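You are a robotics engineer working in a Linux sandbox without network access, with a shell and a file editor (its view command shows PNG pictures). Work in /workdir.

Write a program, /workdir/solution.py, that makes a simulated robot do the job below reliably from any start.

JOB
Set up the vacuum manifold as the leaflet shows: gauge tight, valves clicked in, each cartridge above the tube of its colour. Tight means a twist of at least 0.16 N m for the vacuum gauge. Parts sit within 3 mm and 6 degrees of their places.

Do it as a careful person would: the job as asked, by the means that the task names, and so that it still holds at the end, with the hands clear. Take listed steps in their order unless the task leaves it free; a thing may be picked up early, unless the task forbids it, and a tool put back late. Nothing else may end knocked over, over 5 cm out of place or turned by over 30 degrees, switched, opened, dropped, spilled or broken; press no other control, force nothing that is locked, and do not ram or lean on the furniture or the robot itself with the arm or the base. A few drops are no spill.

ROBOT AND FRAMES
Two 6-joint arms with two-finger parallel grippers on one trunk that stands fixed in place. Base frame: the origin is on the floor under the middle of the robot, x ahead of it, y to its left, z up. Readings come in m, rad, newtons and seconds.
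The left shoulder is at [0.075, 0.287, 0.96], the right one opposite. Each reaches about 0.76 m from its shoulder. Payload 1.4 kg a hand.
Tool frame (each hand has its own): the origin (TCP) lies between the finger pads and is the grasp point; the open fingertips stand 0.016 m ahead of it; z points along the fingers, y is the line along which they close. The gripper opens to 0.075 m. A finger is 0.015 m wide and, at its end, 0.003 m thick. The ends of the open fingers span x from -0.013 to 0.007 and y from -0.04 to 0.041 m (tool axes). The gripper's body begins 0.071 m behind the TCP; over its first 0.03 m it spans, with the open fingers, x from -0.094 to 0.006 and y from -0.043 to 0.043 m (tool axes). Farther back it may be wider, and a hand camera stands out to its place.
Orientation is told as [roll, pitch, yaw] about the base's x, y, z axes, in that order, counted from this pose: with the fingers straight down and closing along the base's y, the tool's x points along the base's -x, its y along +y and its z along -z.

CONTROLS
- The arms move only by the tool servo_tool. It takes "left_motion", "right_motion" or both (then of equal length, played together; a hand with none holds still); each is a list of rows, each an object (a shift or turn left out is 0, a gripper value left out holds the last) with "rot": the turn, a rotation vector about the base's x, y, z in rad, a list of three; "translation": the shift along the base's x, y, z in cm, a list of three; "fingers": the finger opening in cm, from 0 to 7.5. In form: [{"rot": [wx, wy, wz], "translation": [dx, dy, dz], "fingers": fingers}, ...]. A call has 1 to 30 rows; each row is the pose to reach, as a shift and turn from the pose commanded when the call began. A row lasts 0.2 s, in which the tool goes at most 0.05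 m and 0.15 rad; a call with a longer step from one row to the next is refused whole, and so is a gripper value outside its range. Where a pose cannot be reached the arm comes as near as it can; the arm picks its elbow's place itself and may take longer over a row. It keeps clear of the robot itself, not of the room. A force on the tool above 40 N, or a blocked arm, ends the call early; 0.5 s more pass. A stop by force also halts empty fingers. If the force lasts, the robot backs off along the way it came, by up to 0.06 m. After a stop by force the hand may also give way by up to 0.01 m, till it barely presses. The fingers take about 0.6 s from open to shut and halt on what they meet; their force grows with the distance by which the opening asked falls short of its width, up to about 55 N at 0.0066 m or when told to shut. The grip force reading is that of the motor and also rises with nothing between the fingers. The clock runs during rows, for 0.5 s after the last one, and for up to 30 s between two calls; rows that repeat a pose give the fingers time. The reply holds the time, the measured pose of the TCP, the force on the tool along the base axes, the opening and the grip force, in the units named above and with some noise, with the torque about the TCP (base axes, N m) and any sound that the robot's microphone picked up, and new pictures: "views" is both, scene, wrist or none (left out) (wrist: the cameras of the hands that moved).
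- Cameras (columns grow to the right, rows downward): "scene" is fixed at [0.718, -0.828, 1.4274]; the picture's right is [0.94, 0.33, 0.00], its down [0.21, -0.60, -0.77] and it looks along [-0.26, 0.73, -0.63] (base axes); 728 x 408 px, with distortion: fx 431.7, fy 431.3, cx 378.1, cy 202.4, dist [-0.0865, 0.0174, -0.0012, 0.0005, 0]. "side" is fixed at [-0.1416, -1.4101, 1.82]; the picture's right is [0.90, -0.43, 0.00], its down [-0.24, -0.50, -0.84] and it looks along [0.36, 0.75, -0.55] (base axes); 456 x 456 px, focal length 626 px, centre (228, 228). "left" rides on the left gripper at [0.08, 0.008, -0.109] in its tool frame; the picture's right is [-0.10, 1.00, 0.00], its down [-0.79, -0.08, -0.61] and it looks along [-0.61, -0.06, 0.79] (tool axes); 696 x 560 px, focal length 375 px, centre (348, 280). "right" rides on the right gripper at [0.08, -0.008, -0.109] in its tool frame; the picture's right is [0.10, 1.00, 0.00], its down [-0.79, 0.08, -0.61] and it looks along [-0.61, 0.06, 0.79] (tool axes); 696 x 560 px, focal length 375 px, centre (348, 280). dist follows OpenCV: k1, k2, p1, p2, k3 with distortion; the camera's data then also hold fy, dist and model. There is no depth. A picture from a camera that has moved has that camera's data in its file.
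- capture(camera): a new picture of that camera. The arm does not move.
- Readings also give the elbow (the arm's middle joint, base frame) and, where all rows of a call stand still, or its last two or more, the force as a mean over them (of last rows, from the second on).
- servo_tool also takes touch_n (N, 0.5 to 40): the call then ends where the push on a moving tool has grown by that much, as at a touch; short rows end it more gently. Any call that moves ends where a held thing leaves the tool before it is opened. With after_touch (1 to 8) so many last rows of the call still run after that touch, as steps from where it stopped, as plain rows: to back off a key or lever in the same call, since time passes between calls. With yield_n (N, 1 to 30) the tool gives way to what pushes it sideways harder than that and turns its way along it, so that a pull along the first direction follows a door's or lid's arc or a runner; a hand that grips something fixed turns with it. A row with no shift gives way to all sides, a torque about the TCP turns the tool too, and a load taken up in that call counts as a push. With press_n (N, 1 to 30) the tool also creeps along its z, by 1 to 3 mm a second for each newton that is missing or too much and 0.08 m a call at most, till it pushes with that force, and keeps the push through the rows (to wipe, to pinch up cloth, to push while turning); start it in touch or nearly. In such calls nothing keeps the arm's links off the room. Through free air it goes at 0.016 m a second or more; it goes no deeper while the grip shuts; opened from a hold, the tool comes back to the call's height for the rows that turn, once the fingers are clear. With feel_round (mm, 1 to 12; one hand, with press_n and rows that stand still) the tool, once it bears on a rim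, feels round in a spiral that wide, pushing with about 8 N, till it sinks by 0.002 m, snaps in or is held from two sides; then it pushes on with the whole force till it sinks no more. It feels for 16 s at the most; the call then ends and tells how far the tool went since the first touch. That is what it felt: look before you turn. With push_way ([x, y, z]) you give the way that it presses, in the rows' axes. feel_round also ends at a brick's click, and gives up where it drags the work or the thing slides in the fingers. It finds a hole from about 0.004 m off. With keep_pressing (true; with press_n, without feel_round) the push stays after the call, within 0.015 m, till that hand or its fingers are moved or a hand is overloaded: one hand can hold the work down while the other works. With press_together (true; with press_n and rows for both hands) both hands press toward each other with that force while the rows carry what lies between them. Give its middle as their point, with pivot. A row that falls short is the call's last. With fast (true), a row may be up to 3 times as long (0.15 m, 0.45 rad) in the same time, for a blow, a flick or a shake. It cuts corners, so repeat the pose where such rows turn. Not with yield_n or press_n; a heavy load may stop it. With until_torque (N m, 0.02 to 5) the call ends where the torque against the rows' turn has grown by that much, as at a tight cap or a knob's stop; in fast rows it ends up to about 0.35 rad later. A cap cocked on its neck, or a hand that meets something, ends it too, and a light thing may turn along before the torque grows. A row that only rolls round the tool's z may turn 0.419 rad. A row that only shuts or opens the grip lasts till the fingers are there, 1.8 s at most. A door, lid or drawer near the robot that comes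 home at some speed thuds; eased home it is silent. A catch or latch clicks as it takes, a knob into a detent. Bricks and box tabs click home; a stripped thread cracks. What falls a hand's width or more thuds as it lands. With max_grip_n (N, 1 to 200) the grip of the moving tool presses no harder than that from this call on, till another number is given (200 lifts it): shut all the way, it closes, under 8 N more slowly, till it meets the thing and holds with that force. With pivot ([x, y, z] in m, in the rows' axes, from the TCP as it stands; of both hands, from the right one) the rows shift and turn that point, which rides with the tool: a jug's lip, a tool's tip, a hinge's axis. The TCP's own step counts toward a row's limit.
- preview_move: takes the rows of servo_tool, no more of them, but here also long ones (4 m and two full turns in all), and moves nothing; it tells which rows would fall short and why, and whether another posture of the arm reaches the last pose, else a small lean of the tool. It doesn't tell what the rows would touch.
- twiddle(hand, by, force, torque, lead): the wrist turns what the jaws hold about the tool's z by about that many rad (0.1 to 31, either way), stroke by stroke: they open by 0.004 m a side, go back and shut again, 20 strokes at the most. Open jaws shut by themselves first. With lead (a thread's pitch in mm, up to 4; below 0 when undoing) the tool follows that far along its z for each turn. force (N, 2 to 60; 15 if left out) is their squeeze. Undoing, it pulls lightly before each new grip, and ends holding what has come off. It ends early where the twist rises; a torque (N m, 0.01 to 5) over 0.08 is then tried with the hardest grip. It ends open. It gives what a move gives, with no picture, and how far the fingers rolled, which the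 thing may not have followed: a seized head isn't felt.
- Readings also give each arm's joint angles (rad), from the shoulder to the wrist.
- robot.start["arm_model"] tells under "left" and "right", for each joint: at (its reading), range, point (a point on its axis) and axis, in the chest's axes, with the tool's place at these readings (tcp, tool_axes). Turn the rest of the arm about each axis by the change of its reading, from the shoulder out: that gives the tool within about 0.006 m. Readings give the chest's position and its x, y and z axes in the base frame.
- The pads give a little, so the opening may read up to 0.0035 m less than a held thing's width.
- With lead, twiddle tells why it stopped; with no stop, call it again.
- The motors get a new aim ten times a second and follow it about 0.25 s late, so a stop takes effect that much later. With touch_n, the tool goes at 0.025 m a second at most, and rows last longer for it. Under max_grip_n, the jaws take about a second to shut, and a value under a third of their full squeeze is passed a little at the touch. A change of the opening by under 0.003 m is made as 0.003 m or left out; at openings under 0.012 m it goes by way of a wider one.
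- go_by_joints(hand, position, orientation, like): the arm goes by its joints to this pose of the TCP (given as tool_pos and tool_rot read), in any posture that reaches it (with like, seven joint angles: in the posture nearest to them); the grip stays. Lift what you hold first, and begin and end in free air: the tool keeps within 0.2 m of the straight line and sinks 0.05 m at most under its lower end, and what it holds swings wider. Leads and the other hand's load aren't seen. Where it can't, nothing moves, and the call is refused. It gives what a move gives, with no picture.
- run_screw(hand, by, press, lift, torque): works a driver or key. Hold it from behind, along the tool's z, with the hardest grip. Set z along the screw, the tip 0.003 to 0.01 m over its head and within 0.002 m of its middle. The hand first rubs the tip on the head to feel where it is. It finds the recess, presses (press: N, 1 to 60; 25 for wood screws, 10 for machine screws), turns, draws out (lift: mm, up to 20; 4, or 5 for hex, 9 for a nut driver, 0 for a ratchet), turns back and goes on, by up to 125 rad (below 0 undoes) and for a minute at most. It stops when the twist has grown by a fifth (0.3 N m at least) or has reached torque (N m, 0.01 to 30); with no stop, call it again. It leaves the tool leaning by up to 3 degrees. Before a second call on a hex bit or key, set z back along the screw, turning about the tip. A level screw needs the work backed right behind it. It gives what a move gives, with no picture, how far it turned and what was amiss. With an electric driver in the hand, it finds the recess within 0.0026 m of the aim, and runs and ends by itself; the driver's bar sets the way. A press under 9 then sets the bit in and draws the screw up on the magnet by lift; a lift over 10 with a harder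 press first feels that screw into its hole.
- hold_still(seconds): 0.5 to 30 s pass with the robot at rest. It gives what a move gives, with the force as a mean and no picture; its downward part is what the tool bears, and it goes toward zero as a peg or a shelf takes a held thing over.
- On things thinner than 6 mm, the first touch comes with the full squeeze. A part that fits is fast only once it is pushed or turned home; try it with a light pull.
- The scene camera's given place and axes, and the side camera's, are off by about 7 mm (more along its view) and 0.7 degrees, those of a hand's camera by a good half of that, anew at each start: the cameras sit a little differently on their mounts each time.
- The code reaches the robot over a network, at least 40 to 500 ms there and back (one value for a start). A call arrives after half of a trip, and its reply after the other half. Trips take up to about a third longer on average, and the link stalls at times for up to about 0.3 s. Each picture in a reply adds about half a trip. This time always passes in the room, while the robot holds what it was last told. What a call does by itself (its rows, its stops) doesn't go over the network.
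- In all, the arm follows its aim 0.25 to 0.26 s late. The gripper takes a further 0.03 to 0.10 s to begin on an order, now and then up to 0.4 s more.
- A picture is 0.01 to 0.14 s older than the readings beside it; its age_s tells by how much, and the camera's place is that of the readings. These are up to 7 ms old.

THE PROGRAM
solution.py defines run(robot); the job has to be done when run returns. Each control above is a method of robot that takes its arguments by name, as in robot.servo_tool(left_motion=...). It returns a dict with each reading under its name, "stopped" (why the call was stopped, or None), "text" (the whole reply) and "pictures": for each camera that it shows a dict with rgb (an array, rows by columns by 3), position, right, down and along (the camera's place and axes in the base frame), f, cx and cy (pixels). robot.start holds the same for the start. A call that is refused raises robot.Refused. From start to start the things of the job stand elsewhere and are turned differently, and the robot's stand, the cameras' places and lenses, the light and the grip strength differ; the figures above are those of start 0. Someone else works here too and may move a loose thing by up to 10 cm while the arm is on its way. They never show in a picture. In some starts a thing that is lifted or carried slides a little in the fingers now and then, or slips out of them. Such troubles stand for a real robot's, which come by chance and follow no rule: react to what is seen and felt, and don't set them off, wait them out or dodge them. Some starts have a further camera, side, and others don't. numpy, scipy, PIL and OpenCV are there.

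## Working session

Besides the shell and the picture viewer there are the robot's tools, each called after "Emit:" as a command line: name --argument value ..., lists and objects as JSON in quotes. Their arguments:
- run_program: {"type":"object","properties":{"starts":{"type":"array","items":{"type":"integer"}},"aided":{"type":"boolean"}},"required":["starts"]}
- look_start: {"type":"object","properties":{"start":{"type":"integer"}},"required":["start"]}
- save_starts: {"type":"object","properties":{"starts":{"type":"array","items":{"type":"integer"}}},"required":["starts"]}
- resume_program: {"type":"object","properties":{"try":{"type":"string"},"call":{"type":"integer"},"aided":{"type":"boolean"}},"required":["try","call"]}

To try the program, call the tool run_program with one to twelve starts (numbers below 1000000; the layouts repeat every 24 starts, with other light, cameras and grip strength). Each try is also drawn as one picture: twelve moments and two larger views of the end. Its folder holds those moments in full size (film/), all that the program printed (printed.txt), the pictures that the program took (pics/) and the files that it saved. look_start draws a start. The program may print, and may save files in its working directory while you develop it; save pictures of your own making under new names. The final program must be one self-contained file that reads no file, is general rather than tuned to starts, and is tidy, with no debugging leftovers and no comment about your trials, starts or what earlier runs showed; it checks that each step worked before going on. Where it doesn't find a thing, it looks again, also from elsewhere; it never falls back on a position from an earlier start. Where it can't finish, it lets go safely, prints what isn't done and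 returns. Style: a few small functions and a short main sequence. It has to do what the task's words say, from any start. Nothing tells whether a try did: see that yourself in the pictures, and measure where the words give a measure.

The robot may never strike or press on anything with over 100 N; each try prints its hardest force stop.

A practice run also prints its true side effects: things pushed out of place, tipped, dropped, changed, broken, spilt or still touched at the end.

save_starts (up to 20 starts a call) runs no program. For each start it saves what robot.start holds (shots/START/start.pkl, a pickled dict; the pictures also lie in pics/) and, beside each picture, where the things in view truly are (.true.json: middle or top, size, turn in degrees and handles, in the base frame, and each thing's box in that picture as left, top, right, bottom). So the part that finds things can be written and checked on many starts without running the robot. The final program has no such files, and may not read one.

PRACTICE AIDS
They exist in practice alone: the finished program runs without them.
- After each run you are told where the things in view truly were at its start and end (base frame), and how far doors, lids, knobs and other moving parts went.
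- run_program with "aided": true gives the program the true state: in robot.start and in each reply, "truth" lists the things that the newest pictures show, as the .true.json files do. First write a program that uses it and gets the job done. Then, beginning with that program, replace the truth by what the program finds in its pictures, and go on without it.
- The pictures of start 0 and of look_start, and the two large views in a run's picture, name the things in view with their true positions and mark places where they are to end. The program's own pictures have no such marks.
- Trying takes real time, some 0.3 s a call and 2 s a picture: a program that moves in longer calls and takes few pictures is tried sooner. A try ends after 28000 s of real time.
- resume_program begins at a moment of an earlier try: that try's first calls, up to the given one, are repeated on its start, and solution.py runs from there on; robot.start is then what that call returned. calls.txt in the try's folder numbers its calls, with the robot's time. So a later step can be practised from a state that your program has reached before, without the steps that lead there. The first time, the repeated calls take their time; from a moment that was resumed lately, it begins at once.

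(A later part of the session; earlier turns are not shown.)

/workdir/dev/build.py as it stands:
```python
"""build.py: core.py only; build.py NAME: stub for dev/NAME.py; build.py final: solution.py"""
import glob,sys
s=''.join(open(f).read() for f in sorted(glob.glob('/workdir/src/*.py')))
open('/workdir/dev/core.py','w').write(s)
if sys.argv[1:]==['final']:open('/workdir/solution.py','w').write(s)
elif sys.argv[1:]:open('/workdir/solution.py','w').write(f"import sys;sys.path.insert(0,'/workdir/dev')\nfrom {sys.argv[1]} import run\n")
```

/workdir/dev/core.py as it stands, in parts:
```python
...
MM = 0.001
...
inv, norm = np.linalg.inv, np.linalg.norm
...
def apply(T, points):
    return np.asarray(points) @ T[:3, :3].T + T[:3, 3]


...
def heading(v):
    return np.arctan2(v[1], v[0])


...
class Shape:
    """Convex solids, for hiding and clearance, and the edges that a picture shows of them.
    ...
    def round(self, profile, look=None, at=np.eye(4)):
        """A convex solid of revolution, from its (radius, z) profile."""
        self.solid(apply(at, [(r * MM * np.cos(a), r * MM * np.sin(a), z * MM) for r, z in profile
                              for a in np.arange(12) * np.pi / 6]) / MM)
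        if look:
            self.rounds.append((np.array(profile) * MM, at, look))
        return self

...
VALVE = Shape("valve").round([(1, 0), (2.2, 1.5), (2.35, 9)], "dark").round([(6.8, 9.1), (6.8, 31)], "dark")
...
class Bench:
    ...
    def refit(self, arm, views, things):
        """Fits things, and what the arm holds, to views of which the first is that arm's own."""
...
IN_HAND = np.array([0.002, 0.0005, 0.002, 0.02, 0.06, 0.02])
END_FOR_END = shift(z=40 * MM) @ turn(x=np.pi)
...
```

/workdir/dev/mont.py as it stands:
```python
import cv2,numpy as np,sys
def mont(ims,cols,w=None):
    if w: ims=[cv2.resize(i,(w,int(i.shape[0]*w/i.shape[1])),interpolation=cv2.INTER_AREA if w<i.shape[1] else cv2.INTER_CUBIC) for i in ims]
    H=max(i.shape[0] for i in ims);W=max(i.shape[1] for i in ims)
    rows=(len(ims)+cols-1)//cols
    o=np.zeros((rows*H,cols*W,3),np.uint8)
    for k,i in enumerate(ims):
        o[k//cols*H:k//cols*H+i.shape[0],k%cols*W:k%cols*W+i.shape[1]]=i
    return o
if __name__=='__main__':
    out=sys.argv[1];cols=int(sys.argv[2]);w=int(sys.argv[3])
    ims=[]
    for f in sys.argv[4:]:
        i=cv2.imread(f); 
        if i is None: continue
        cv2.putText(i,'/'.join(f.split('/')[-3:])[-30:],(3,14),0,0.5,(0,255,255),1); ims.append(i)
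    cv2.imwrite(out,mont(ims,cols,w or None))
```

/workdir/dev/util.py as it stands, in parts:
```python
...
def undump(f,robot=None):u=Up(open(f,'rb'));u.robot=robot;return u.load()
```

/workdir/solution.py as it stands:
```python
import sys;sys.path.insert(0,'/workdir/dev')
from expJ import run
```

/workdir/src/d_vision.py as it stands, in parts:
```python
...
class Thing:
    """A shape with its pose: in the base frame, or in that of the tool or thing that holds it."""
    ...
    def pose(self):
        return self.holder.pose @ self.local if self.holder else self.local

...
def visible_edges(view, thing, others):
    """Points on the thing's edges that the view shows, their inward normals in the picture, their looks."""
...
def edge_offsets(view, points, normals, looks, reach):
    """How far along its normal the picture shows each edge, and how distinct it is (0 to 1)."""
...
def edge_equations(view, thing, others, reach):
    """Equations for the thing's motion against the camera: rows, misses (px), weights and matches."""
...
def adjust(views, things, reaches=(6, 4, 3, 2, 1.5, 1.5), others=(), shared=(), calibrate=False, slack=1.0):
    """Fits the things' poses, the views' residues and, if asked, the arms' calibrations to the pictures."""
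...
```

```bash
cd /workdir; cat src/d_vision.py src/d_vision2.py src/d_vision3.py
```

```text
# ---------------------------------------------------------------- pictures

HUES = {"red": (0.82, -0.40, -0.42), "yellow": (0.55, 0.24, -0.79), "green": (-0.50, 0.81, -0.31),
        "blue": (-0.62, -0.15, 0.77), "purple": (0.20, -0.78, 0.58)}
STAND_DOUBT = np.array([1e-4, 1e-4, 0.01, 0.02, 0.02, 1e-4])
MOUNT_DOUBT = np.r_[0.003, 0.003, 0.006, [0.006] * 3]
OFFSET_DOUBT = np.array([0.04, 0.02, 0.02, 0.08, 0.04, 0.04])
SAG_DOUBT = np.array([0.003, 0.001, 0.002, 0.008, 0.008, 0.008])
PLAY_DOUBT = np.full(6, 0.002)
RESIDUE_DOUBT = np.full(6, 0.0012)


class Calibration:
    """How the robot truly stands against its readings: its lean, the cameras' mounts, the joints' errors."""

    doubt = np.r_[STAND_DOUBT, np.tile(np.r_[MOUNT_DOUBT, OFFSET_DOUBT, SAG_DOUBT, PLAY_DOUBT], 2)]
    first = {"left": 6, "right": 30}

    def __init__(self):
        self.values = np.zeros(len(self.doubt))

    def stand(self):
        return nudge(self.values[:6])

    def mount(self, side):
        return MOUNTS[side] @ nudge(self.values[self.first[side]:][:6])

    def error(self, side, terms):
        return terms @ self.values[self.first[side] + 6:][:18]


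def error_terms(side, q, play):
    return np.hstack([np.eye(6), np.diag(gravity(side, q)), np.diag(play)])


class View:
    """A hand camera's picture with the arm's joint readings."""

    def __init__(self, calibration, side, picture, q, play, gap):
        self.calibration, self.side, self.gap = calibration, side, gap
        self.rgb, self.f = cv2.GaussianBlur(balanced(np.asarray(picture["rgb"])), (0, 0), 0.6), picture["f"]
        self.centre = np.array([picture["cx"], picture["cy"]]) - 0.5
        self.q, self.terms, self.residue, self.blockers = q, error_terms(side, q, play), np.zeros(6), []
        self.fingers = [Thing(FINGERS[s], shift(y=s * gap / 2), FIXED, holder=self) for s in (1, -1)]
        self.update()

    def update(self):
        self.joints = self.q + self.calibration.error(self.side, self.terms) + self.residue
        self.pose = self.calibration.stand() @ forward(self.side, self.joints)
        self.camera = self.pose @ self.calibration.mount(self.side)

    def project(self, points):
        p = apply(inv(self.camera), points)
        return p[..., :2] / np.maximum(p[..., 2:], 0.01) * self.f + self.centre

    def rays(self, pixels):
        return unit(np.column_stack([(pixels - self.centre) / self.f, np.ones(len(pixels))]) @ self.camera[:3, :3].T)

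    def shows(self, points, others=(), held=False):
        """Which of the points are in the picture, and hidden by neither the hand nor the other things."""
        pixels = self.project(points)
        shown = ((pixels > 3) & (pixels < np.array(self.rgb.shape[1::-1]) - 4)).all(-1)
        if not held:
            shown[shown] = self.free[tuple(pixels[shown].astype(int).T[::-1])] > 0
        for other in [*others, *self.blockers, *self.fingers * held]:
            shown[shown] = ~other.hides(self.camera[:3, 3], points[shown])
        return shown

    def sample(self, pixels):
        x, y = np.moveaxis(pixels.astype(np.float32), -1, 0)
        return cv2.remap(self.rgb, x, y, cv2.INTER_LINEAR, borderMode=cv2.BORDER_REPLICATE).astype(np.float32)

    def beside(self, things, above=0.0):
        """The mask of where the things' solids that rise above a height are not."""
        mask = np.ones(self.rgb.shape[:2], np.uint8)
        for thing in things:
            for corners in (apply(thing.pose, corners) for _, corners in thing.shape.solids if not thing.shape.clear):
                if corners[:, 2].max() > above and apply(inv(self.camera), corners)[:, 2].max() > 0:
                    cv2.fillConvexPoly(mask, cv2.convexHull(self.project(corners).astype(np.int32)), 0)
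        return mask

    @cached_property
    def free(self):
        """Where the hand itself doesn't hide the scene."""
        return cv2.erode(self.beside(self.fingers + [Thing(PALM, self.pose)]), np.ones((9, 9), np.uint8))


def channel(rgb, look):
    r, g, b = cv2.split(rgb)
    if look in HUES:
        along, across = (cv2.transform(rgb, np.array([way])) for way in (HUES[look], unit(np.cross(HUES[look], [1, 1, 1]))))
        return np.maximum(along - 1.1 * np.abs(across), 0)
    return cv2.min(cv2.min(r, g), b) - 2 * cv2.max(cv2.max(r, g), b) if look == "dark" else (r + g + b) / 3


def balanced(rgb):
    """The picture without its colour cast: most of what is bright in it is grey or white."""
    pixels = rgb[::4, ::4].reshape(-1, 3) + 1.0
    grey = pixels.mean(1, keepdims=True)
    cast = np.median((pixels / grey)[grey[:, 0] >= np.percentile(grey, 60)], axis=0)
    return cv2.transform(rgb, np.diag(1 / cast))


# ---------------------------------------------------------------- fitting shapes to pictures

FIXED = np.full(6, 1e-6)
UPRIGHT = np.array([0.02, 0.02, 0.0002, 0.001, 0.001, 0.2])
UNSURE = np.array([0.02, 0.02, 0.01, 0.02, 0.02, 0.2])
SEATED = np.array([0.001, 0.001, 0.001, 0.02, 0.02, 0.01])
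KNOWN = np.array([0.001, 0.001, 0.0002, 0.001, 0.001, 0.004])
LOOSE = np.array([0.01, 0.01, 0.01, 0.15, 0.15, 0.15])


class Thing:
    """A shape with its pose: in the base frame, or in that of the tool or thing that holds it."""

    lost = fast = False
    match = seen = 0
    place = None

    def __init__(self, shape, local, doubt=UPRIGHT, holder=None):
        self.shape, self.local, self.doubt, self.holder = shape, local, doubt, holder

    @property
    def mounted(self):
        return isinstance(self.holder, Thing)

    @property
    def root(self):
        return self.holder.root if self.mounted else self

    @property
    def pose(self):
        return self.holder.pose @ self.local if self.holder else self.local

    @property
    def centre(self):
        return apply(self.pose, self.shape.bounds.mean(0))

    def lose(self):
        self.local, self.holder, self.lost, self.fast = self.pose, None, True, False

    def distance(self, points, reach=0.05):
        """How far the points are from its solids, up to reach; below zero inside."""
        points, distances = apply(inv(self.pose), points), np.full(len(points), reach)
        near = ((points > self.shape.bounds[0] - reach) & (points < self.shape.bounds[1] + reach)).all(1)
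        for planes, _ in self.shape.solids if near.any() else ():
            distances[near] = np.minimum(distances[near], (planes[:, :3] @ points[near].T + planes[:, 3:]).max(0))
        return distances

    def rate(self, matches, looks):
        """Notes how much of its edges the pictures bear out; each look counts about alike."""
        counts = {look: np.sum(looks == look) for look in set(looks)}
        weights = np.array([1 / (counts[look] + 0.03 * len(looks)) for look in looks])
        self.seen, self.match = len(looks), weights @ matches / max(weights.sum(), 1e-9)

    def hides(self, eye, points):
        back = inv(self.pose)
        eye, points = apply(back, eye), apply(back, points)
        hidden = np.zeros(len(points), bool)
        for planes, _ in self.shape.solids if self.shape.may_hide(eye, points) else ():
            start = points @ planes[:, :3].T + planes[:, 3] + 0.15 * MM
            rate = (eye - points) @ planes[:, :3].T
            cross = -start / np.where(np.abs(rate) < 1e-9, 1e-9, rate)
            hidden |= np.where(rate < 0, cross, 0).max(1).clip(0) < np.where(rate >= 0, cross, 1).min(1).clip(max=1)
        return hidden


def visible_edges(view, thing, others):
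    """Points on the thing's edges that the view shows, their inward normals in the picture, their looks."""
    T, eye = thing.pose, view.camera[:3, 3]
    step = 3.5 * norm(T[:3, 3] - eye) / view.f
    parts = [(np.hstack(np.broadcast_arrays(p, t, o)), [look] * len(p))
             for p, t, o, look in thing.shape.edges(apply(inv(T), eye), step)]
    rows = np.vstack([np.zeros((0, 9))] + [p[0] for p in parts])
    looks = np.array([look for p in parts for look in p[1]], str)
    points = apply(T, rows[:, :3])
    pixels = view.project(points)
    along, out = (view.project(points + 1e-4 * unit(rows[:, k:k + 3]) @ T[:3, :3].T) - pixels for k in (3, 6))
    normals = unit(along[:, ::-1] * [1, -1])
    normals *= -np.sign((normals * out).sum(1))[:, None]
    keep = view.shows(points, {thing, *others}, thing.holder is view)
    if thing.shape is VALVE:
        keep &= ~thing.hides(eye, points + 0.04 * unit(points - eye) + 0.7 * MM * unit(rows[:, 6:]) @ T[:3, :3].T)
    return points[keep], normals[keep], looks[keep]


def edge_offsets(view, points, normals, looks, reach):
    """How far along its normal the picture shows each edge, and how distinct it is (0 to 1)."""
    steps = np.arange(-np.ceil(reach) - 2, np.ceil(reach) + 2.1, 0.5)
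    offsets, strengths = np.zeros(len(points)), np.zeros(len(points))
    for look in set(looks):
        k = looks == look
        line = view.project(points[k])[:, None] + normals[k, None] * steps[:, None]
        aside = normals[k, None, ::-1] * [1, -1]
        rgb = sum(view.sample(line + d * aside) for d in (-1, 0, 1)) / 3
        values, level = channel(rgb, look), channel(rgb, "light") + 20
        slope, contrast = ((v[:, 3:-1] - v[:, 1:-3]) / np.sqrt(level[:, 2:-2] * 100) for v in (values, level))
        if look == "any":
            slope = np.abs(slope)
        if look in HUES:
            tinting = cv2.filter2D(values / level, -1, np.array([[-1, -1, 0, 0, 0, 0, 0, 1, 1]]), borderType=cv2.BORDER_REPLICATE)
            slope += 0.3 * np.abs(contrast) * np.clip(tinting[:, 2:-2] / 0.2, 0, 1)
        peaks = (slope[:, 1:-1] >= slope[:, :-2]) & (slope[:, 1:-1] > slope[:, 2:])
        merit = peaks * np.minimum(slope[:, 1:-1], 0.25) * np.exp(-(steps[3:-3] / (reach + 0.5)) ** 2)
        best, row = merit.argmax(1), np.arange(k.sum())
        a, b, c = (slope[row, best + i] for i in range(3))
        offsets[k] = steps[3:-3][best] + 0.25 * np.clip((c - a) / np.maximum(2 * b - a - c, 1e-6), -1, 1)
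        strengths[k] = (merit.max(1) > 0) * np.clip((b - 0.015) / 0.04, 0, 1)
    return offsets, strengths


def edge_equations(view, thing, others, reach):
    """Equations for the thing's motion against the camera: rows, misses (px), weights and matches."""
    points, normals, looks = visible_edges(view, thing, others)
    if thing.shape.clear:
        apart = cv2.erode(view.beside(others), None, iterations=int(reach) + 3)
        keep = (looks != "any") | (apart[tuple(view.project(points).astype(int).T[::-1])] > 0)
        points, normals, looks = points[keep], normals[keep], looks[keep]
    offsets, strengths = edge_offsets(view, points, normals, looks, reach)
    p = apply(inv(view.camera), points)
    slope = np.column_stack([normals, -(normals * p[:, :2]).sum(1) / p[:, 2]]) * view.f / p[:, 2:]
    slope = slope @ view.camera[:3, :3].T
    weights = strengths * np.where(looks == "any", 0.4, 1) * min(1, 150 / max(len(points), 1))
    return np.hstack([slope, np.cross(points, slope)]), offsets, weights, strengths * (np.abs(offsets) < 1.3), looks


def link_equations(one, other, pixels, other_pixels):
    """The same for features that two views share: their rays have to meet."""
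    a, b = one.rays(pixels), other.rays(other_pixels)
    base, across = other.camera[:3, 3] - one.camera[:3, 3], np.cross(a, b)
    depth = ((np.cross(base, b) * across).sum(1) / (across ** 2).sum(1).clip(1e-6)).clip(0.15, 2)
    slope = unit(across) * one.f / depth[:, None] / 1.5
    points = one.camera[:3, 3] + a * depth[:, None]
    return np.hstack([slope, np.cross(points, slope)]), slope @ base, np.full(len(a), min(1, 30 / len(a)))


def adjust(views, things, reaches=(6, 4, 3, 2, 1.5, 1.5), others=(), shared=(), calibrate=False, slack=1.0):
    """Fits the things' poses, the views' residues and, if asked, the arms' calibrations to the pictures."""
    calibrations = [views[0].calibration] if calibrate else []
    doubts = ([(c, c.doubt) for c in calibrations] + [(v, RESIDUE_DOUBT * slack) for v in views]
              + [(t, t.doubt) for t in things])
    ends = np.cumsum([len(doubt) for _, doubt in doubts])
    span = {owner: slice(end - len(doubt), end) for (owner, doubt), end in zip(doubts, ends)}
    prior = 1 / np.concatenate([doubt for _, doubt in doubts]) ** 2
    x = np.concatenate([c.values for c in calibrations] + [v.residue for v in views] + [np.zeros(6 * len(things))])
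    pivots = {t: np.eye(4) if isinstance(t.holder, View) else shift(*apply(t.local, t.shape.bounds.mean(0))) for t in things}
    guesses = {thing: inv(pivots[thing]) @ thing.local for thing in things}

    def motion(owner, camera=False):
        """How the tool or camera of a view, or a thing, moves with the unknowns."""
        M = np.zeros((6, len(x)))
        if isinstance(owner, Thing):
            M = motion(owner.holder) if owner.holder in span or isinstance(owner.holder, Thing) else M
            if owner in span:
                M[:, span[owner]] = adjoint(owner.pose @ inv(owner.local) @ pivots[owner])
            return M
        M[:, span[owner]] = S = adjoint(owner.calibration.stand()) @ screws(owner.side, owner.joints)
        if calibrate:
            first = Calibration.first[owner.side]
            M[:, :6], M[:, first:first + 24] = np.eye(6), np.hstack([adjoint(owner.camera) * camera, S @ owner.terms])
        return M

    for reach in reaches:
        cameras = {view: motion(view, True) for view in views}
        blocks = [(cameras[a] - cameras[b], *link_equations(a, b, *pixels)) for a, b, *pixels in shared]
        for thing in things:
            found = {view: edge_equations(view, thing, [*things, *others], reach) for view in views}
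            blocks += [(motion(thing) - cameras[view], *equations[:3]) for view, equations in found.items()]
            thing.rate(*(np.concatenate([equations[k] for equations in found.values()]) for k in (3, 4)))
        for view in views if calibrate else ():
            blocks += [(motion(finger) - cameras[view], *edge_equations(view, finger, (), 2 * reach)[:3])
                       for finger in view.fingers]
        step = robust_step(blocks, prior, x, 0.2 + 0.25 * reach)
        x = x + step
        for calibration in calibrations:
            calibration.values = x[span[calibration]]
        for view in views:
            view.residue = x[span[view]]
            view.update()
        for thing in things:
            thing.local = pivots[thing] @ nudge(x[span[thing]]) @ guesses[thing]


def robust_step(blocks, prior, x, spread):
    step = np.zeros(len(x))
    for width in (3 * spread, 1.7 * spread, spread, spread):
        H, g = np.diag(prior), -prior * x
        for M, rows, misses, weights in blocks:
            w = weights / (1 + ((misses - rows @ (M @ step)) / width) ** 2) ** 1.5 / (2 * spread) ** 2
            H += M.T @ ((rows.T * w) @ rows) @ M
            g += M.T @ (rows.T @ (w * misses))
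        step = np.linalg.solve(H, g)
    return step


def reconsider(views, thing, guesses, others):
    """Fits a thing from other first guesses too, and takes one that matches clearly better."""
    others = [other for other in others if other is not thing]
    for guess in guesses:
        adjust(views, [way := Thing(thing.shape, guess, thing.doubt, thing.holder)], (10, 7, 4, 2, 1.5), others, slack=3)
        if way.match > thing.match + 0.05 and way.seen > 0.6 * thing.seen:
            thing.local, thing.match = way.local, way.match


def shared_features(views):
    """Pairs of views with the pixels of the features that both show."""
    sift, found, pairs = cv2.SIFT_create(1500, contrastThreshold=0.015), [], []
    for view in views:
        keys, codes = sift.detectAndCompute(cv2.cvtColor(view.rgb, cv2.COLOR_RGB2GRAY), cv2.erode(view.free, np.ones((25, 25))))
        if len(keys) > 20:
            found.append((view, np.array([key.pt for key in keys]) - 0.25, np.sqrt(codes / codes.sum(1, keepdims=True))))
    for (one, here, codes), (other, there, other_codes) in itertools.combinations(found, 2):
        distance = np.sqrt(np.maximum(2 - 2 * codes @ other_codes.T, 0))
        best, (first, second) = distance.argmin(1), np.partition(distance, 1, axis=1)[:, :2].T
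        good = (first < 0.8 * second) & (distance.argmin(0)[best] == np.arange(len(best)))
        a, b = here[good], there[best[good]]
        near = np.abs(link_equations(one, other, a, b)[1]) < 50 if len(a) else []
        if np.sum(near) >= 12:
            a, b = a[near], b[near]
            _, good = cv2.findEssentialMat(a, b, one.f, tuple(one.centre), cv2.RANSAC, 0.99, 1.0, 200)
            if good is not None and good.sum() >= 10:
                pairs.append((one, other, a[good.ravel() > 0], b[good.ravel() > 0]))
    return pairs


# ---------------------------------------------------------------- searching the table

BENCH, BACKDROP = np.array([[0.2, -0.62], [0.8, 0.62]]), np.array([[0.55, -0.45], [0.84, 0.5]])
DECKS = {STAND: 20 * MM, COVER: 34 * MM, RACK: 4 * MM}


def slopes(views, looks, z, area, grid, others):
    """The mean gradient of each channel over the level plane z, as the views show it."""
    x, y = np.meshgrid(*(np.arange(a, b, grid, dtype=np.float32) for a, b in area.T), indexing="ij")
    totals, weight = {look: np.zeros((2, *x.shape), np.float32) for look in looks}, np.full(x.shape, 0.5, np.float32)
    for view in views:
        H = np.array([[view.f, 0, view.centre[0]], [0, view.f, view.centre[1]], [0, 0, 1]]) @ (
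            inv(view.camera) @ shift(*area[0], z))[:3, [1, 0, 3]] * [grid, grid, 1]
        warp = dict(M=H, dsize=x.shape[::-1], flags=cv2.INTER_LINEAR | cv2.WARP_INVERSE_MAP)
        ex, ey, ez = (view.camera[:3, 3] - z * UP).astype(np.float32)
        shown = cv2.erode(cv2.warpPerspective(view.free & view.beside(others, z), **warp), None)
        shown = shown / (1 + ((x - ex) ** 2 + (y - ey) ** 2) / ez ** 2)
        if shown.any():
            rgb = cv2.GaussianBlur(cv2.warpPerspective(cv2.blur(view.rgb, (2, 2), anchor=(0, 0)), **warp).astype(np.float32), (0, 0), 0.7)
            for look, total in totals.items():
                slope = np.array(np.gradient(channel(rgb, look))) / (channel(rgb, "light") + 20)
                total += shown * slope / np.sqrt((slope ** 2).sum(0) + 0.06 ** 2)
            weight += shown
    return {look: total / weight for look, total in totals.items()}


def top_outline(shape, rest):
    """The main level of the edges of a resting shape, seen from above: points, inward directions, looks."""
    edges = [(apply(rest, p), np.broadcast_to(-out, p.shape) @ rest[:3, :3].T, [look] * len(p))
             for p, _, out, look in shape.edges(apply(inv(rest), 9 * UP), 2 * MM) if look != "any" and len(p)]
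    points, inward, looks = (np.concatenate(part) for part in zip(*edges))
    level = (np.abs(points[:, 2] - np.median(points[:, 2])) < 12 * MM) & ((looks != "dark") | (shape is not GAUGE))
    return points[level], unit(inward[level, :2]), looks[level]


def proposals(views, shape, rest, area, others):
    """The likeliest poses of a shape that lies like rest, shifted and turned on the table."""
    points, inward, looks = top_outline(shape, rest)
    size = norm(points[:, :2], axis=1).max()
    grid = np.clip(size / 18, 1.5 * MM, 3 * MM)
    maps, half = slopes(views, set(looks), np.median(points[:, 2]), area, grid, others), int(size / grid) + 2
    best = yaws = np.zeros_like(maps[looks[0]][0])
    for yaw in np.linspace(0, 2 * np.pi, 1 if shape is GAUGE else max(30, 5 * half // 2), endpoint=False):
        R, score = turn(z=yaw)[:2, :2], 0
        cells = (points[:, :2] @ R.T / grid).round().astype(int) + half
        for look, axis in itertools.product(maps, (0, 1)):
            kernel = np.zeros((2 * half + 1, 2 * half + 1), np.float32)
            np.add.at(kernel, tuple(cells[looks == look].T), (inward[looks == look] @ R.T)[:, axis] / len(cells))
            score = score + cv2.filter2D(maps[look][axis], -1, kernel, borderType=cv2.BORDER_CONSTANT)
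        if shape in SLIM:
            onward = (1.6 * size / grid * R[:, 0]).round().astype(int)
            score = score - np.minimum(*(np.roll(cv2.dilate(score, None), way * onward, (0, 1)) for way in (1, -1))).clip(0)
        yaws, best = np.where(score > best, yaw, yaws), np.maximum(score, best)
    peaks = np.argwhere((best == cv2.dilate(best, np.ones((9, 9)))) & (best > 0.08))
    peaks = sorted(map(tuple, peaks), key=lambda cell: -best[cell])
    return (shift(*(area[0] + grid * np.array(cell))) @ turn(z=yaws[cell]) for cell in peaks)


def resting(shape, z=TABLE):
    """The pose in which a shape lies at the origin, on a level surface."""
    if shape not in SLIM:
        return shift(z=z)
    radius, length = (6.8 * MM, 40 * MM) if shape is VALVE else (8 * MM, shape.bounds[1, 2])
    return shift(z=z + radius) @ turn(y=np.pi / 2 - 0.032 * (shape in CARTRIDGES)) @ shift(z=-length / 2)


def fitted(views, thing, others, reaches=(7, 5, 3, 2, 1.5)):
    """The thing, fitted to the views that show most of it."""
    points = apply(thing.pose, thing.shape.skin[::1 + len(thing.shape.skin) // 40])
    merits = {view: view.shows(points, others).mean() ** 2 / norm(view.camera[:3, 3] - thing.centre) for view in views}
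    thing.match = thing.seen = 0
    if best := sorted(filter(merits.get, views), key=merits.get)[-7:]:
        adjust(best, [thing], reaches, others, slack=0.5)
    return thing


def overlap(thing, others):
    """The part of a thing's axis that runs inside another thing."""
    points = apply(thing.pose, np.outer(np.linspace(0.1, 0.9, 12), thing.shape.bounds[1] * UP))
    return max([np.mean(other.distance(points, MM) < 0) for other in others], default=0)


def lying(views, shape, others, area, z, doubt, count):
    """Where the views show such a shape lying at height z."""
    rest = resting(shape, z)
    ways = (Thing(shape, place @ turn(z=yaw) @ rest, doubt) for place in proposals(views, shape, rest, area, others)
            for yaw in (0, np.pi))
    free = (thing for thing in ways if overlap(thing, others) < 0.4)
    return [fitted(views, thing, others) for thing in itertools.islice(free, 2 * count)]


def standing(views, shape, others):
    """Where they show it upright in a hole of the stand."""
    holes = SLOTS if shape in TUBES else [shift(x * MM, y * MM, 10 * MM) for x, y in STAND_HOLES]
    ways = [Thing(shape, stand.pose @ hole, SEATED) for stand in others if stand.shape is STAND for hole in holes]
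    return [fitted(views, thing, others, (3, 2, 1.5)) for thing in ways if overlap(thing, others) < 0.4]


def freedom(shape):
    return LOOSE if shape in SLIM and shape is not VALVE else UPRIGHT


def search(views, shape, others, last_seen):
    """Where things of this shape are now: as last seen, on the table, in the stand, or on top of another thing."""
    doubt, count = freedom(shape), len(last_seen)
    places = [lambda: lying(views, shape, others, BACKDROP if shape is LEAFLET else BENCH, TABLE, doubt, 3 + 2 * count)]
    if shape in SLIM:
        places.insert(shape not in TUBES, lambda: standing(views, shape, others))
    for other in others if shape in SLIM or shape is GAUGE else ():
        if other.shape in DECKS:
            area = other.centre[:2] + np.array([[-0.15], [0.15]])
            places.append(partial(lying, views, shape, others, area, other.pose[2, 3] + DECKS[other.shape], LOOSE, 3))
    ways = [fitted(views, Thing(shape, pose, doubt), others) for pose in last_seen]
    for place in places:
        ways, found = sorted(ways + place(), key=lambda thing: -thing.match), []
        for thing in ways:
            if thing.match > (0.58 if shape is VALVE else 0.42) and len(found) < count and overlap(thing, others + found) < 0.3:
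                found.append(thing)
        if len(found) == count and found[-1].match > 0.55:
            break
    return found


def calibrate(views):
    """Learns the arms' errors from the first views; gives the big parts."""
    shared, things = shared_features(views), []
    adjust(views, [], (40, 20, 10, 5, 3, 2, 1.5), shared=shared, calibrate=True)
    for shape in COVER, RACK, TANK, STAND:
        for thing in sorted(lying(views, shape, things, BENCH, TABLE, UNSURE, 2), key=lambda thing: -thing.match)[:1]:
            things.append(Thing(shape, shift(*thing.pose[:2, 3], TABLE) @ turn(z=heading(thing.pose[:3, 0]))))
    adjust(views, things, (14, 10, 7, 5, 3, 2, 1.5), shared=shared, calibrate=True)
    return [thing for thing in things if thing.match > 0.45]
```

```bash
cd /workdir; cat dev/fake.py dev/ed.py dev/lg.sh dev/mm.py; ls runs | tail -12; df -h /workdir | tail -1; free -m
```

```text
"""logic test without the simulator"""
from harness import *
import job,traceback
class Fake:
    def __init__(s,k):s.start=pickle.load(open(f'/workdir/shots/{k}/start.pkl','rb'))
S={}
def play_rows(a,aims,look=False,**o):
    S['t']+=.2*len(aims)+.7;S['p']+=look
    a.aim=np.array(aims[-1]);a.q=a.aim-a.bias;a.terms=error_terms(a.side,a.q,np.zeros(6));a.gap=a.opening if a.opening>0 else S.get('w',0) if not a.held else a.gap
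    a.reply={a.side+'_wrist_torque':[0,0,.5*(a.opening==0)]};a.heard+='snap'*(sys._getframe(1).f_code.co_name=='press')
Arm.play_rows=play_rows
Bench.look=lambda b,a:a.play_rows([a.aim],True)
def rf(b,a,v,things,*x,**k):
    for t in things+[a.held]*bool(a.held):t.match=.9
Bench.refit=rf
core.reconsider=lambda *a:0
core.take_stock=lambda b:0
_g=core.approach
def g(b,p,plan):
    S['w']=plan.hold.width;S['o'].append('%s%s%d'%(p.shape.name.split()[-1][:2],plan.room.arm.side[0].upper(),plan.cost))
    if p.mounted:S['o'][-1]+='F%d'%plan.room.arm.strength(plan.pick.tool,inv(plan.hold.grip)[:3,3])
    return _g(b,p,plan)
core.approach=g
def lg(*a,trouble=None,**k):
    if a[0]=='set down':S['o'].append('v')
    if a[0]=='stroke':S['o'].append('S%d/%d'%a[1:])
    if trouble:
        S['o'].append('\n   !!%s @%s\n'%(trouble,'<'.join(f.name for f in traceback.extract_tb(trouble.__traceback__)[:1:-1])));S['f']+=1
        if S['f']==1:dump((S['b'],0),f'fail{S["k"]}.pkl')
        if S['f']>3:raise KeyError
core.log=lg
core.keep=lambda *a:0
core.print=lambda *a:0
_t=Bench.travel
def tr(b,arm,q):
    try:_t(b,arm,q)
    except NoWay:dump((b,arm,q),f'route{S["k"]}_{S["f"]}.pkl');raise
Bench.travel=tr
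if __name__=='__main__':
  for k in map(int,sys.argv[1:]):
    b=stocked(Fake(k),k);S.update(t=0,o=[],p=0,f=0,b=b,k=k);t0=time.time()
    try:
        for task in assemble,empty_hands,push_back,park:persist(b,task)
    except KeyError:pass
    print(k,*S['o'],'sim %d pics %d cpu %d'%(S['t'],S['p'],time.time()-t0),flush=True)
def sub(f,a,b,n=1):
    f=f if f[0]=='/' else '/workdir/src/'+f;s=open(f).read();assert s.count(a)>=1,(f,a);open(f,'w').write(s.replace(a,b) if n==0 else s.replace(a,b,n))
# lg.sh RUNDIR-GLOB [from call] [to call] [extra grep -v]
cut -c1-330 /workdir/runs/$1/log.txt | grep -v -e settle -e CHECKP ${4:+-E -e "$4"} | sed 's/^\[\([0-9]*\) \([0-9]*s\) [0-9]*s [0-9]*s\]/\1/; s/\([0-9]\.[0-9]\)[0-9]*\([] ]\)/\1\2/3g; s/-0\.0\b/0/g; s/0\.0\b/0/g' | awk -v a=${2:-0} -v b=${3:-99999} '$1>=a && $1<=b'
"""mm.py cols width run:call ... -> v/a.png (each overlay half scaled)"""
import cv2,numpy as np,sys,glob
from mont import mont
ims=[]
for a in sys.argv[3:]:
    r,*cs=a.split(':')
    for c in cs:
        i=cv2.imread(glob.glob('/workdir/runs/%s/o%04d.jpg'%(r,int(c)))[0]);w=i.shape[1]//2
        for h in i[:,:w],i[:,w:]:
            k=np.argwhere(h.max(2)>12)
            if len(k)>2000:
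                h=h[:k[:,0].max()+1,:k[:,1].max()+1];s=int(sys.argv[2])/max(h.shape[:2]);h=cv2.resize(h,None,fx=s,fy=s,interpolation=cv2.INTER_AREA);cv2.putText(h,c,(3,14),0,.5,(0,255,255));ims.append(h)
cv2.imwrite('/workdir/v/a.png',mont(ims,int(sys.argv[1])))
031_start2
031_start4
031_start7
032_start1
033_start1
033_start121
033_start145
033_start169
033_start25
033_start49
033_start73
033_start97
/dev/vda        252G  7.9G   74G  10% /
               total        used        free      shared  buff/cache   available
Mem:            3984         367        2435          13        1416        3616
Swap:              0           0           0
```

```bash
cd /workdir/dev; cat flip.py; cat data.py | head -40; python3 - <<'E'
from data import *
for k in range(24):
    cal,B=undump(f'x{k}.pkl')
    t=[t for t in B if t.shape is TANK][0]
    print(k,t.pose[:2,3].round(3),round(np.degrees(heading(t.pose[:3,0]))),end=' | ')
E
```

```text
from data import *
import re
core.log=lambda *a,**k:0
for r in sys.argv[1:]:
    L=[(int(m[1]),m[2]) for l in open(f'/workdir/runs/{r}/log.txt') if (m:=re.match(r'\[(\d+) [^]]*\] (in hand|line up|spot|seated)',l))]
    for n,k in L:
        b,arm,views,things,tr=undump(f'/workdir/runs/{r}/fit{n:04d}.pkl');p=arm.held or things[-1]
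        if p.shape is not VALVE or p.mounted:continue
        if arm.held:p.doubt=IN_HAND
        b.refit(arm,views,things)
        if arm.held:p.holder=views[0]
        o=[t for t in b.things if t is not p];w=Thing(VALVE,p.local@END_FOR_END,p.doubt,p.holder);adjust(views,[w],(10,7,4,2,1.5),o,slack=3)
        print('\n'*(k=='spot')+'%d %s %.2f(%d) %.2f(%d) dip %.1f'%(n,k,p.match,p.seen,w.match,w.seen,unit(p.centre-views[0].camera[:3,3])@p.pose[:3,2]),end=' | ')
from util import *
import json,time,os
def load(k):
    f=sorted(glob.glob(f'/workdir/runs/*_start{k}/survey.pkl'))[-1]
    cal=Calibration()
    return cal,[View(cal,d['side'],d['pic'],d['q'],d['play'],d['gap']) for d in pickle.load(open(f,'rb'))]
def truth(k):
    T={}
    for f in glob.glob(f'/workdir/shots/{k%24}/pics/*.true.json'):
        for t in json.load(open(f))['things']:T[(t['name'],*t['centre'])]=t
    return list(T.values())
0 [0.51  0.006] -89 | 1 [0.452 0.006] -89 | 2 [0.451 0.08 ] -93 | 3 [0.503 0.058] -89 | 4 [0.483 0.103] -90 | 5 [ 0.554 -0.   ] -90 | 6 [0.506 0.145] -90 | 7 [0.545 0.098] -90 | 8 [0.505 0.058] -89 | 9 [ 0.44  -0.006] -90 | 10 [0.508 0.086] -92 | 11 [ 0.499 -0.048] -89 | 12 [0.497 0.009] -89 | 13 [0.443 0.1  ] -90 | 14 [ 0.489 -0.049] -90 | 15 [0.448 0.091] -92 | 16 [ 0.459 -0.042] -88 | 17 [0.489 0.021] -88 | 18 [0.445 0.029] -93 | 19 [0.494 0.086] -91 | 20 [ 0.494 -0.019] -92 | 21 [0.56  0.053] -90 | 22 [0.545 0.003] -89 | 23 [0.489 0.053] -90 | 
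```

```bash
cd /workdir/dev; cat > flip2.py <<'E'
from data import *
import re
core.log=lambda *a,**k:0
STEM=Shape().round([(2.2, 1.5), (2.35, 9)], "dark")
def stem(views,pose,things):
    s=Thing(STEM,pose);E=[edge_equations(v,s,things,2.5) for v in views]
    m=np.concatenate([e[3] for e in E]);return (m.mean() if len(m) else -1),len(m)
for r in sys.argv[1:]:
    L=[(int(m[1]),m[2]) for l in open(f'/workdir/runs/{r}/log.txt') if (m:=re.match(r'\[(\d+) [^]]*\] (in hand|line up|spot|seated)',l))]
    for n,k in L:
        b,arm,views,things,tr=undump(f'/workdir/runs/{r}/fit{n:04d}.pkl');p=arm.held or things[-1]
        if p.shape is not VALVE or p.mounted:continue
        if arm.held:p.doubt=IN_HAND
        b.refit(arm,views,things)
        if arm.held:p.holder=views[0]
        o=[t for t in b.things if t is not p];w=Thing(VALVE,p.local@END_FOR_END,p.doubt,p.holder);adjust(views,[w],(10,7,4,2,1.5),o,slack=3)
        def tip(t):
            out=[]
            for v in views:
                pts,nn,looks=visible_edges(v,t,o);z=apply(inv(t.pose),pts)[:,2];kk=z<8.9*MM
                of,st=edge_offsets(v,pts[kk],nn[kk],looks[kk],2.5);out+=list(st*(abs(of)<1.3))
            return '%.1f/%d'%(np.mean(out) if out else -1,len(out))
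        print('\n'*(k=='spot')+'%d %s %+.2f %s %s'%(n,k[0],p.match-w.match,tip(p),tip(w)),end=' | ')
E
python3 build.py; for r in 1 2 4 7; do OMP_NUM_THREADS=1 python3 flip2.py 031_start$r; echo; done
```

```text
340 s +0.00 1.0/3 -1.0/0 | 345 i +0.01 -1.0/0 0.0/3 | 351 l +0.12 0.5/11 0.3/16 | 
377 s +0.10 1.0/7 0.8/9 | 
425 s +0.02 0.8/4 0.9/9 | 
483 s +0.15 1.0/4 0.7/9 | 
533 s +0.25 0.8/13 0.1/11 | 
589 s +0.16 1.0/7 0.3/9 | 594 i +0.00 -1.0/0 -1.0/0 | 599 l -0.06 -1.0/0 -1.0/0 | 603 l -0.04 -1.0/0 -1.0/0 | 625 l -0.15 0.0/7 -1.0/0 | 629 l +0.12 0.7/9 0.0/3 | 632 l -0.01 1.0/9 -1.0/0 | 
654 s +0.19 0.9/11 0.3/13 | 
708 s +0.24 1.0/8 0.1/13 | 714 i +0.28 0.9/15 0.1/15 | 719 l +0.29 0.9/22 0.0/22 | 
745 s +0.00 -1.0/0 1.0/5 | 752 i +0.01 -1.0/0 0.0/2 | 759 l +0.14 1.0/9 0.1/12 | 
773 s +0.23 1.0/15 0.0/12 | 780 i +0.26 1.0/17 0.2/16 | 785 l +0.23 1.0/28 0.1/17 | 


113 s -0.05 1.0/1 1.0/5 | 
115 s +0.30 1.0/15 0.0/15 | 
117 s +0.02 -1.0/0 0.0/1 | 
119 s +0.26 1.0/15 0.1/15 | 
121 s +0.06 0.9/11 0.3/9 | 126 i +0.05 1.0/11 0.8/5 | 
464 s +0.27 0.9/15 0.1/15 | 
522 s +0.22 1.0/15 0.2/15 | 527 i +0.22 1.0/17 0.1/17 | 532 l +0.21 0.7/28 0.2/28 | 553 l +0.20 0.8/28 0.3/26 | 573 l +0.22 0.7/28 0.2/27 | 
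609 s +0.18 1.0/3 0.6/5 | 615 i +0.01 -1.0/0 0.0/2 | 621 l +0.09 0.8/11 0.2/12 | 
646 s +0.02 -1.0/0 1.0/4 | 652 i -0.00 -1.0/0 -1.0/0 | 659 l +0.05 1.0/6 0.3/9 | 
683 s +0.20 1.0/15 0.2/13 | 690 i +0.22 1.0/15 0.1/13 | 696 l +0.21 0.9/26 0.2/22 | 
721 s -0.00 1.0/2 0.8/5 | 
723 s -0.01 -1.0/0 1.0/3 | 730 i -0.02 -1.0/0 -1.0/0 | 736 l -0.07 0.1/11 0.9/10 | 

79 s +0.25 1.0/15 0.0/13 | 84 i +0.24 1.0/15 0.0/13 | 
92 s +0.22 1.0/13 0.1/11 | 97 i +0.22 1.0/13 0.3/11 | 
```

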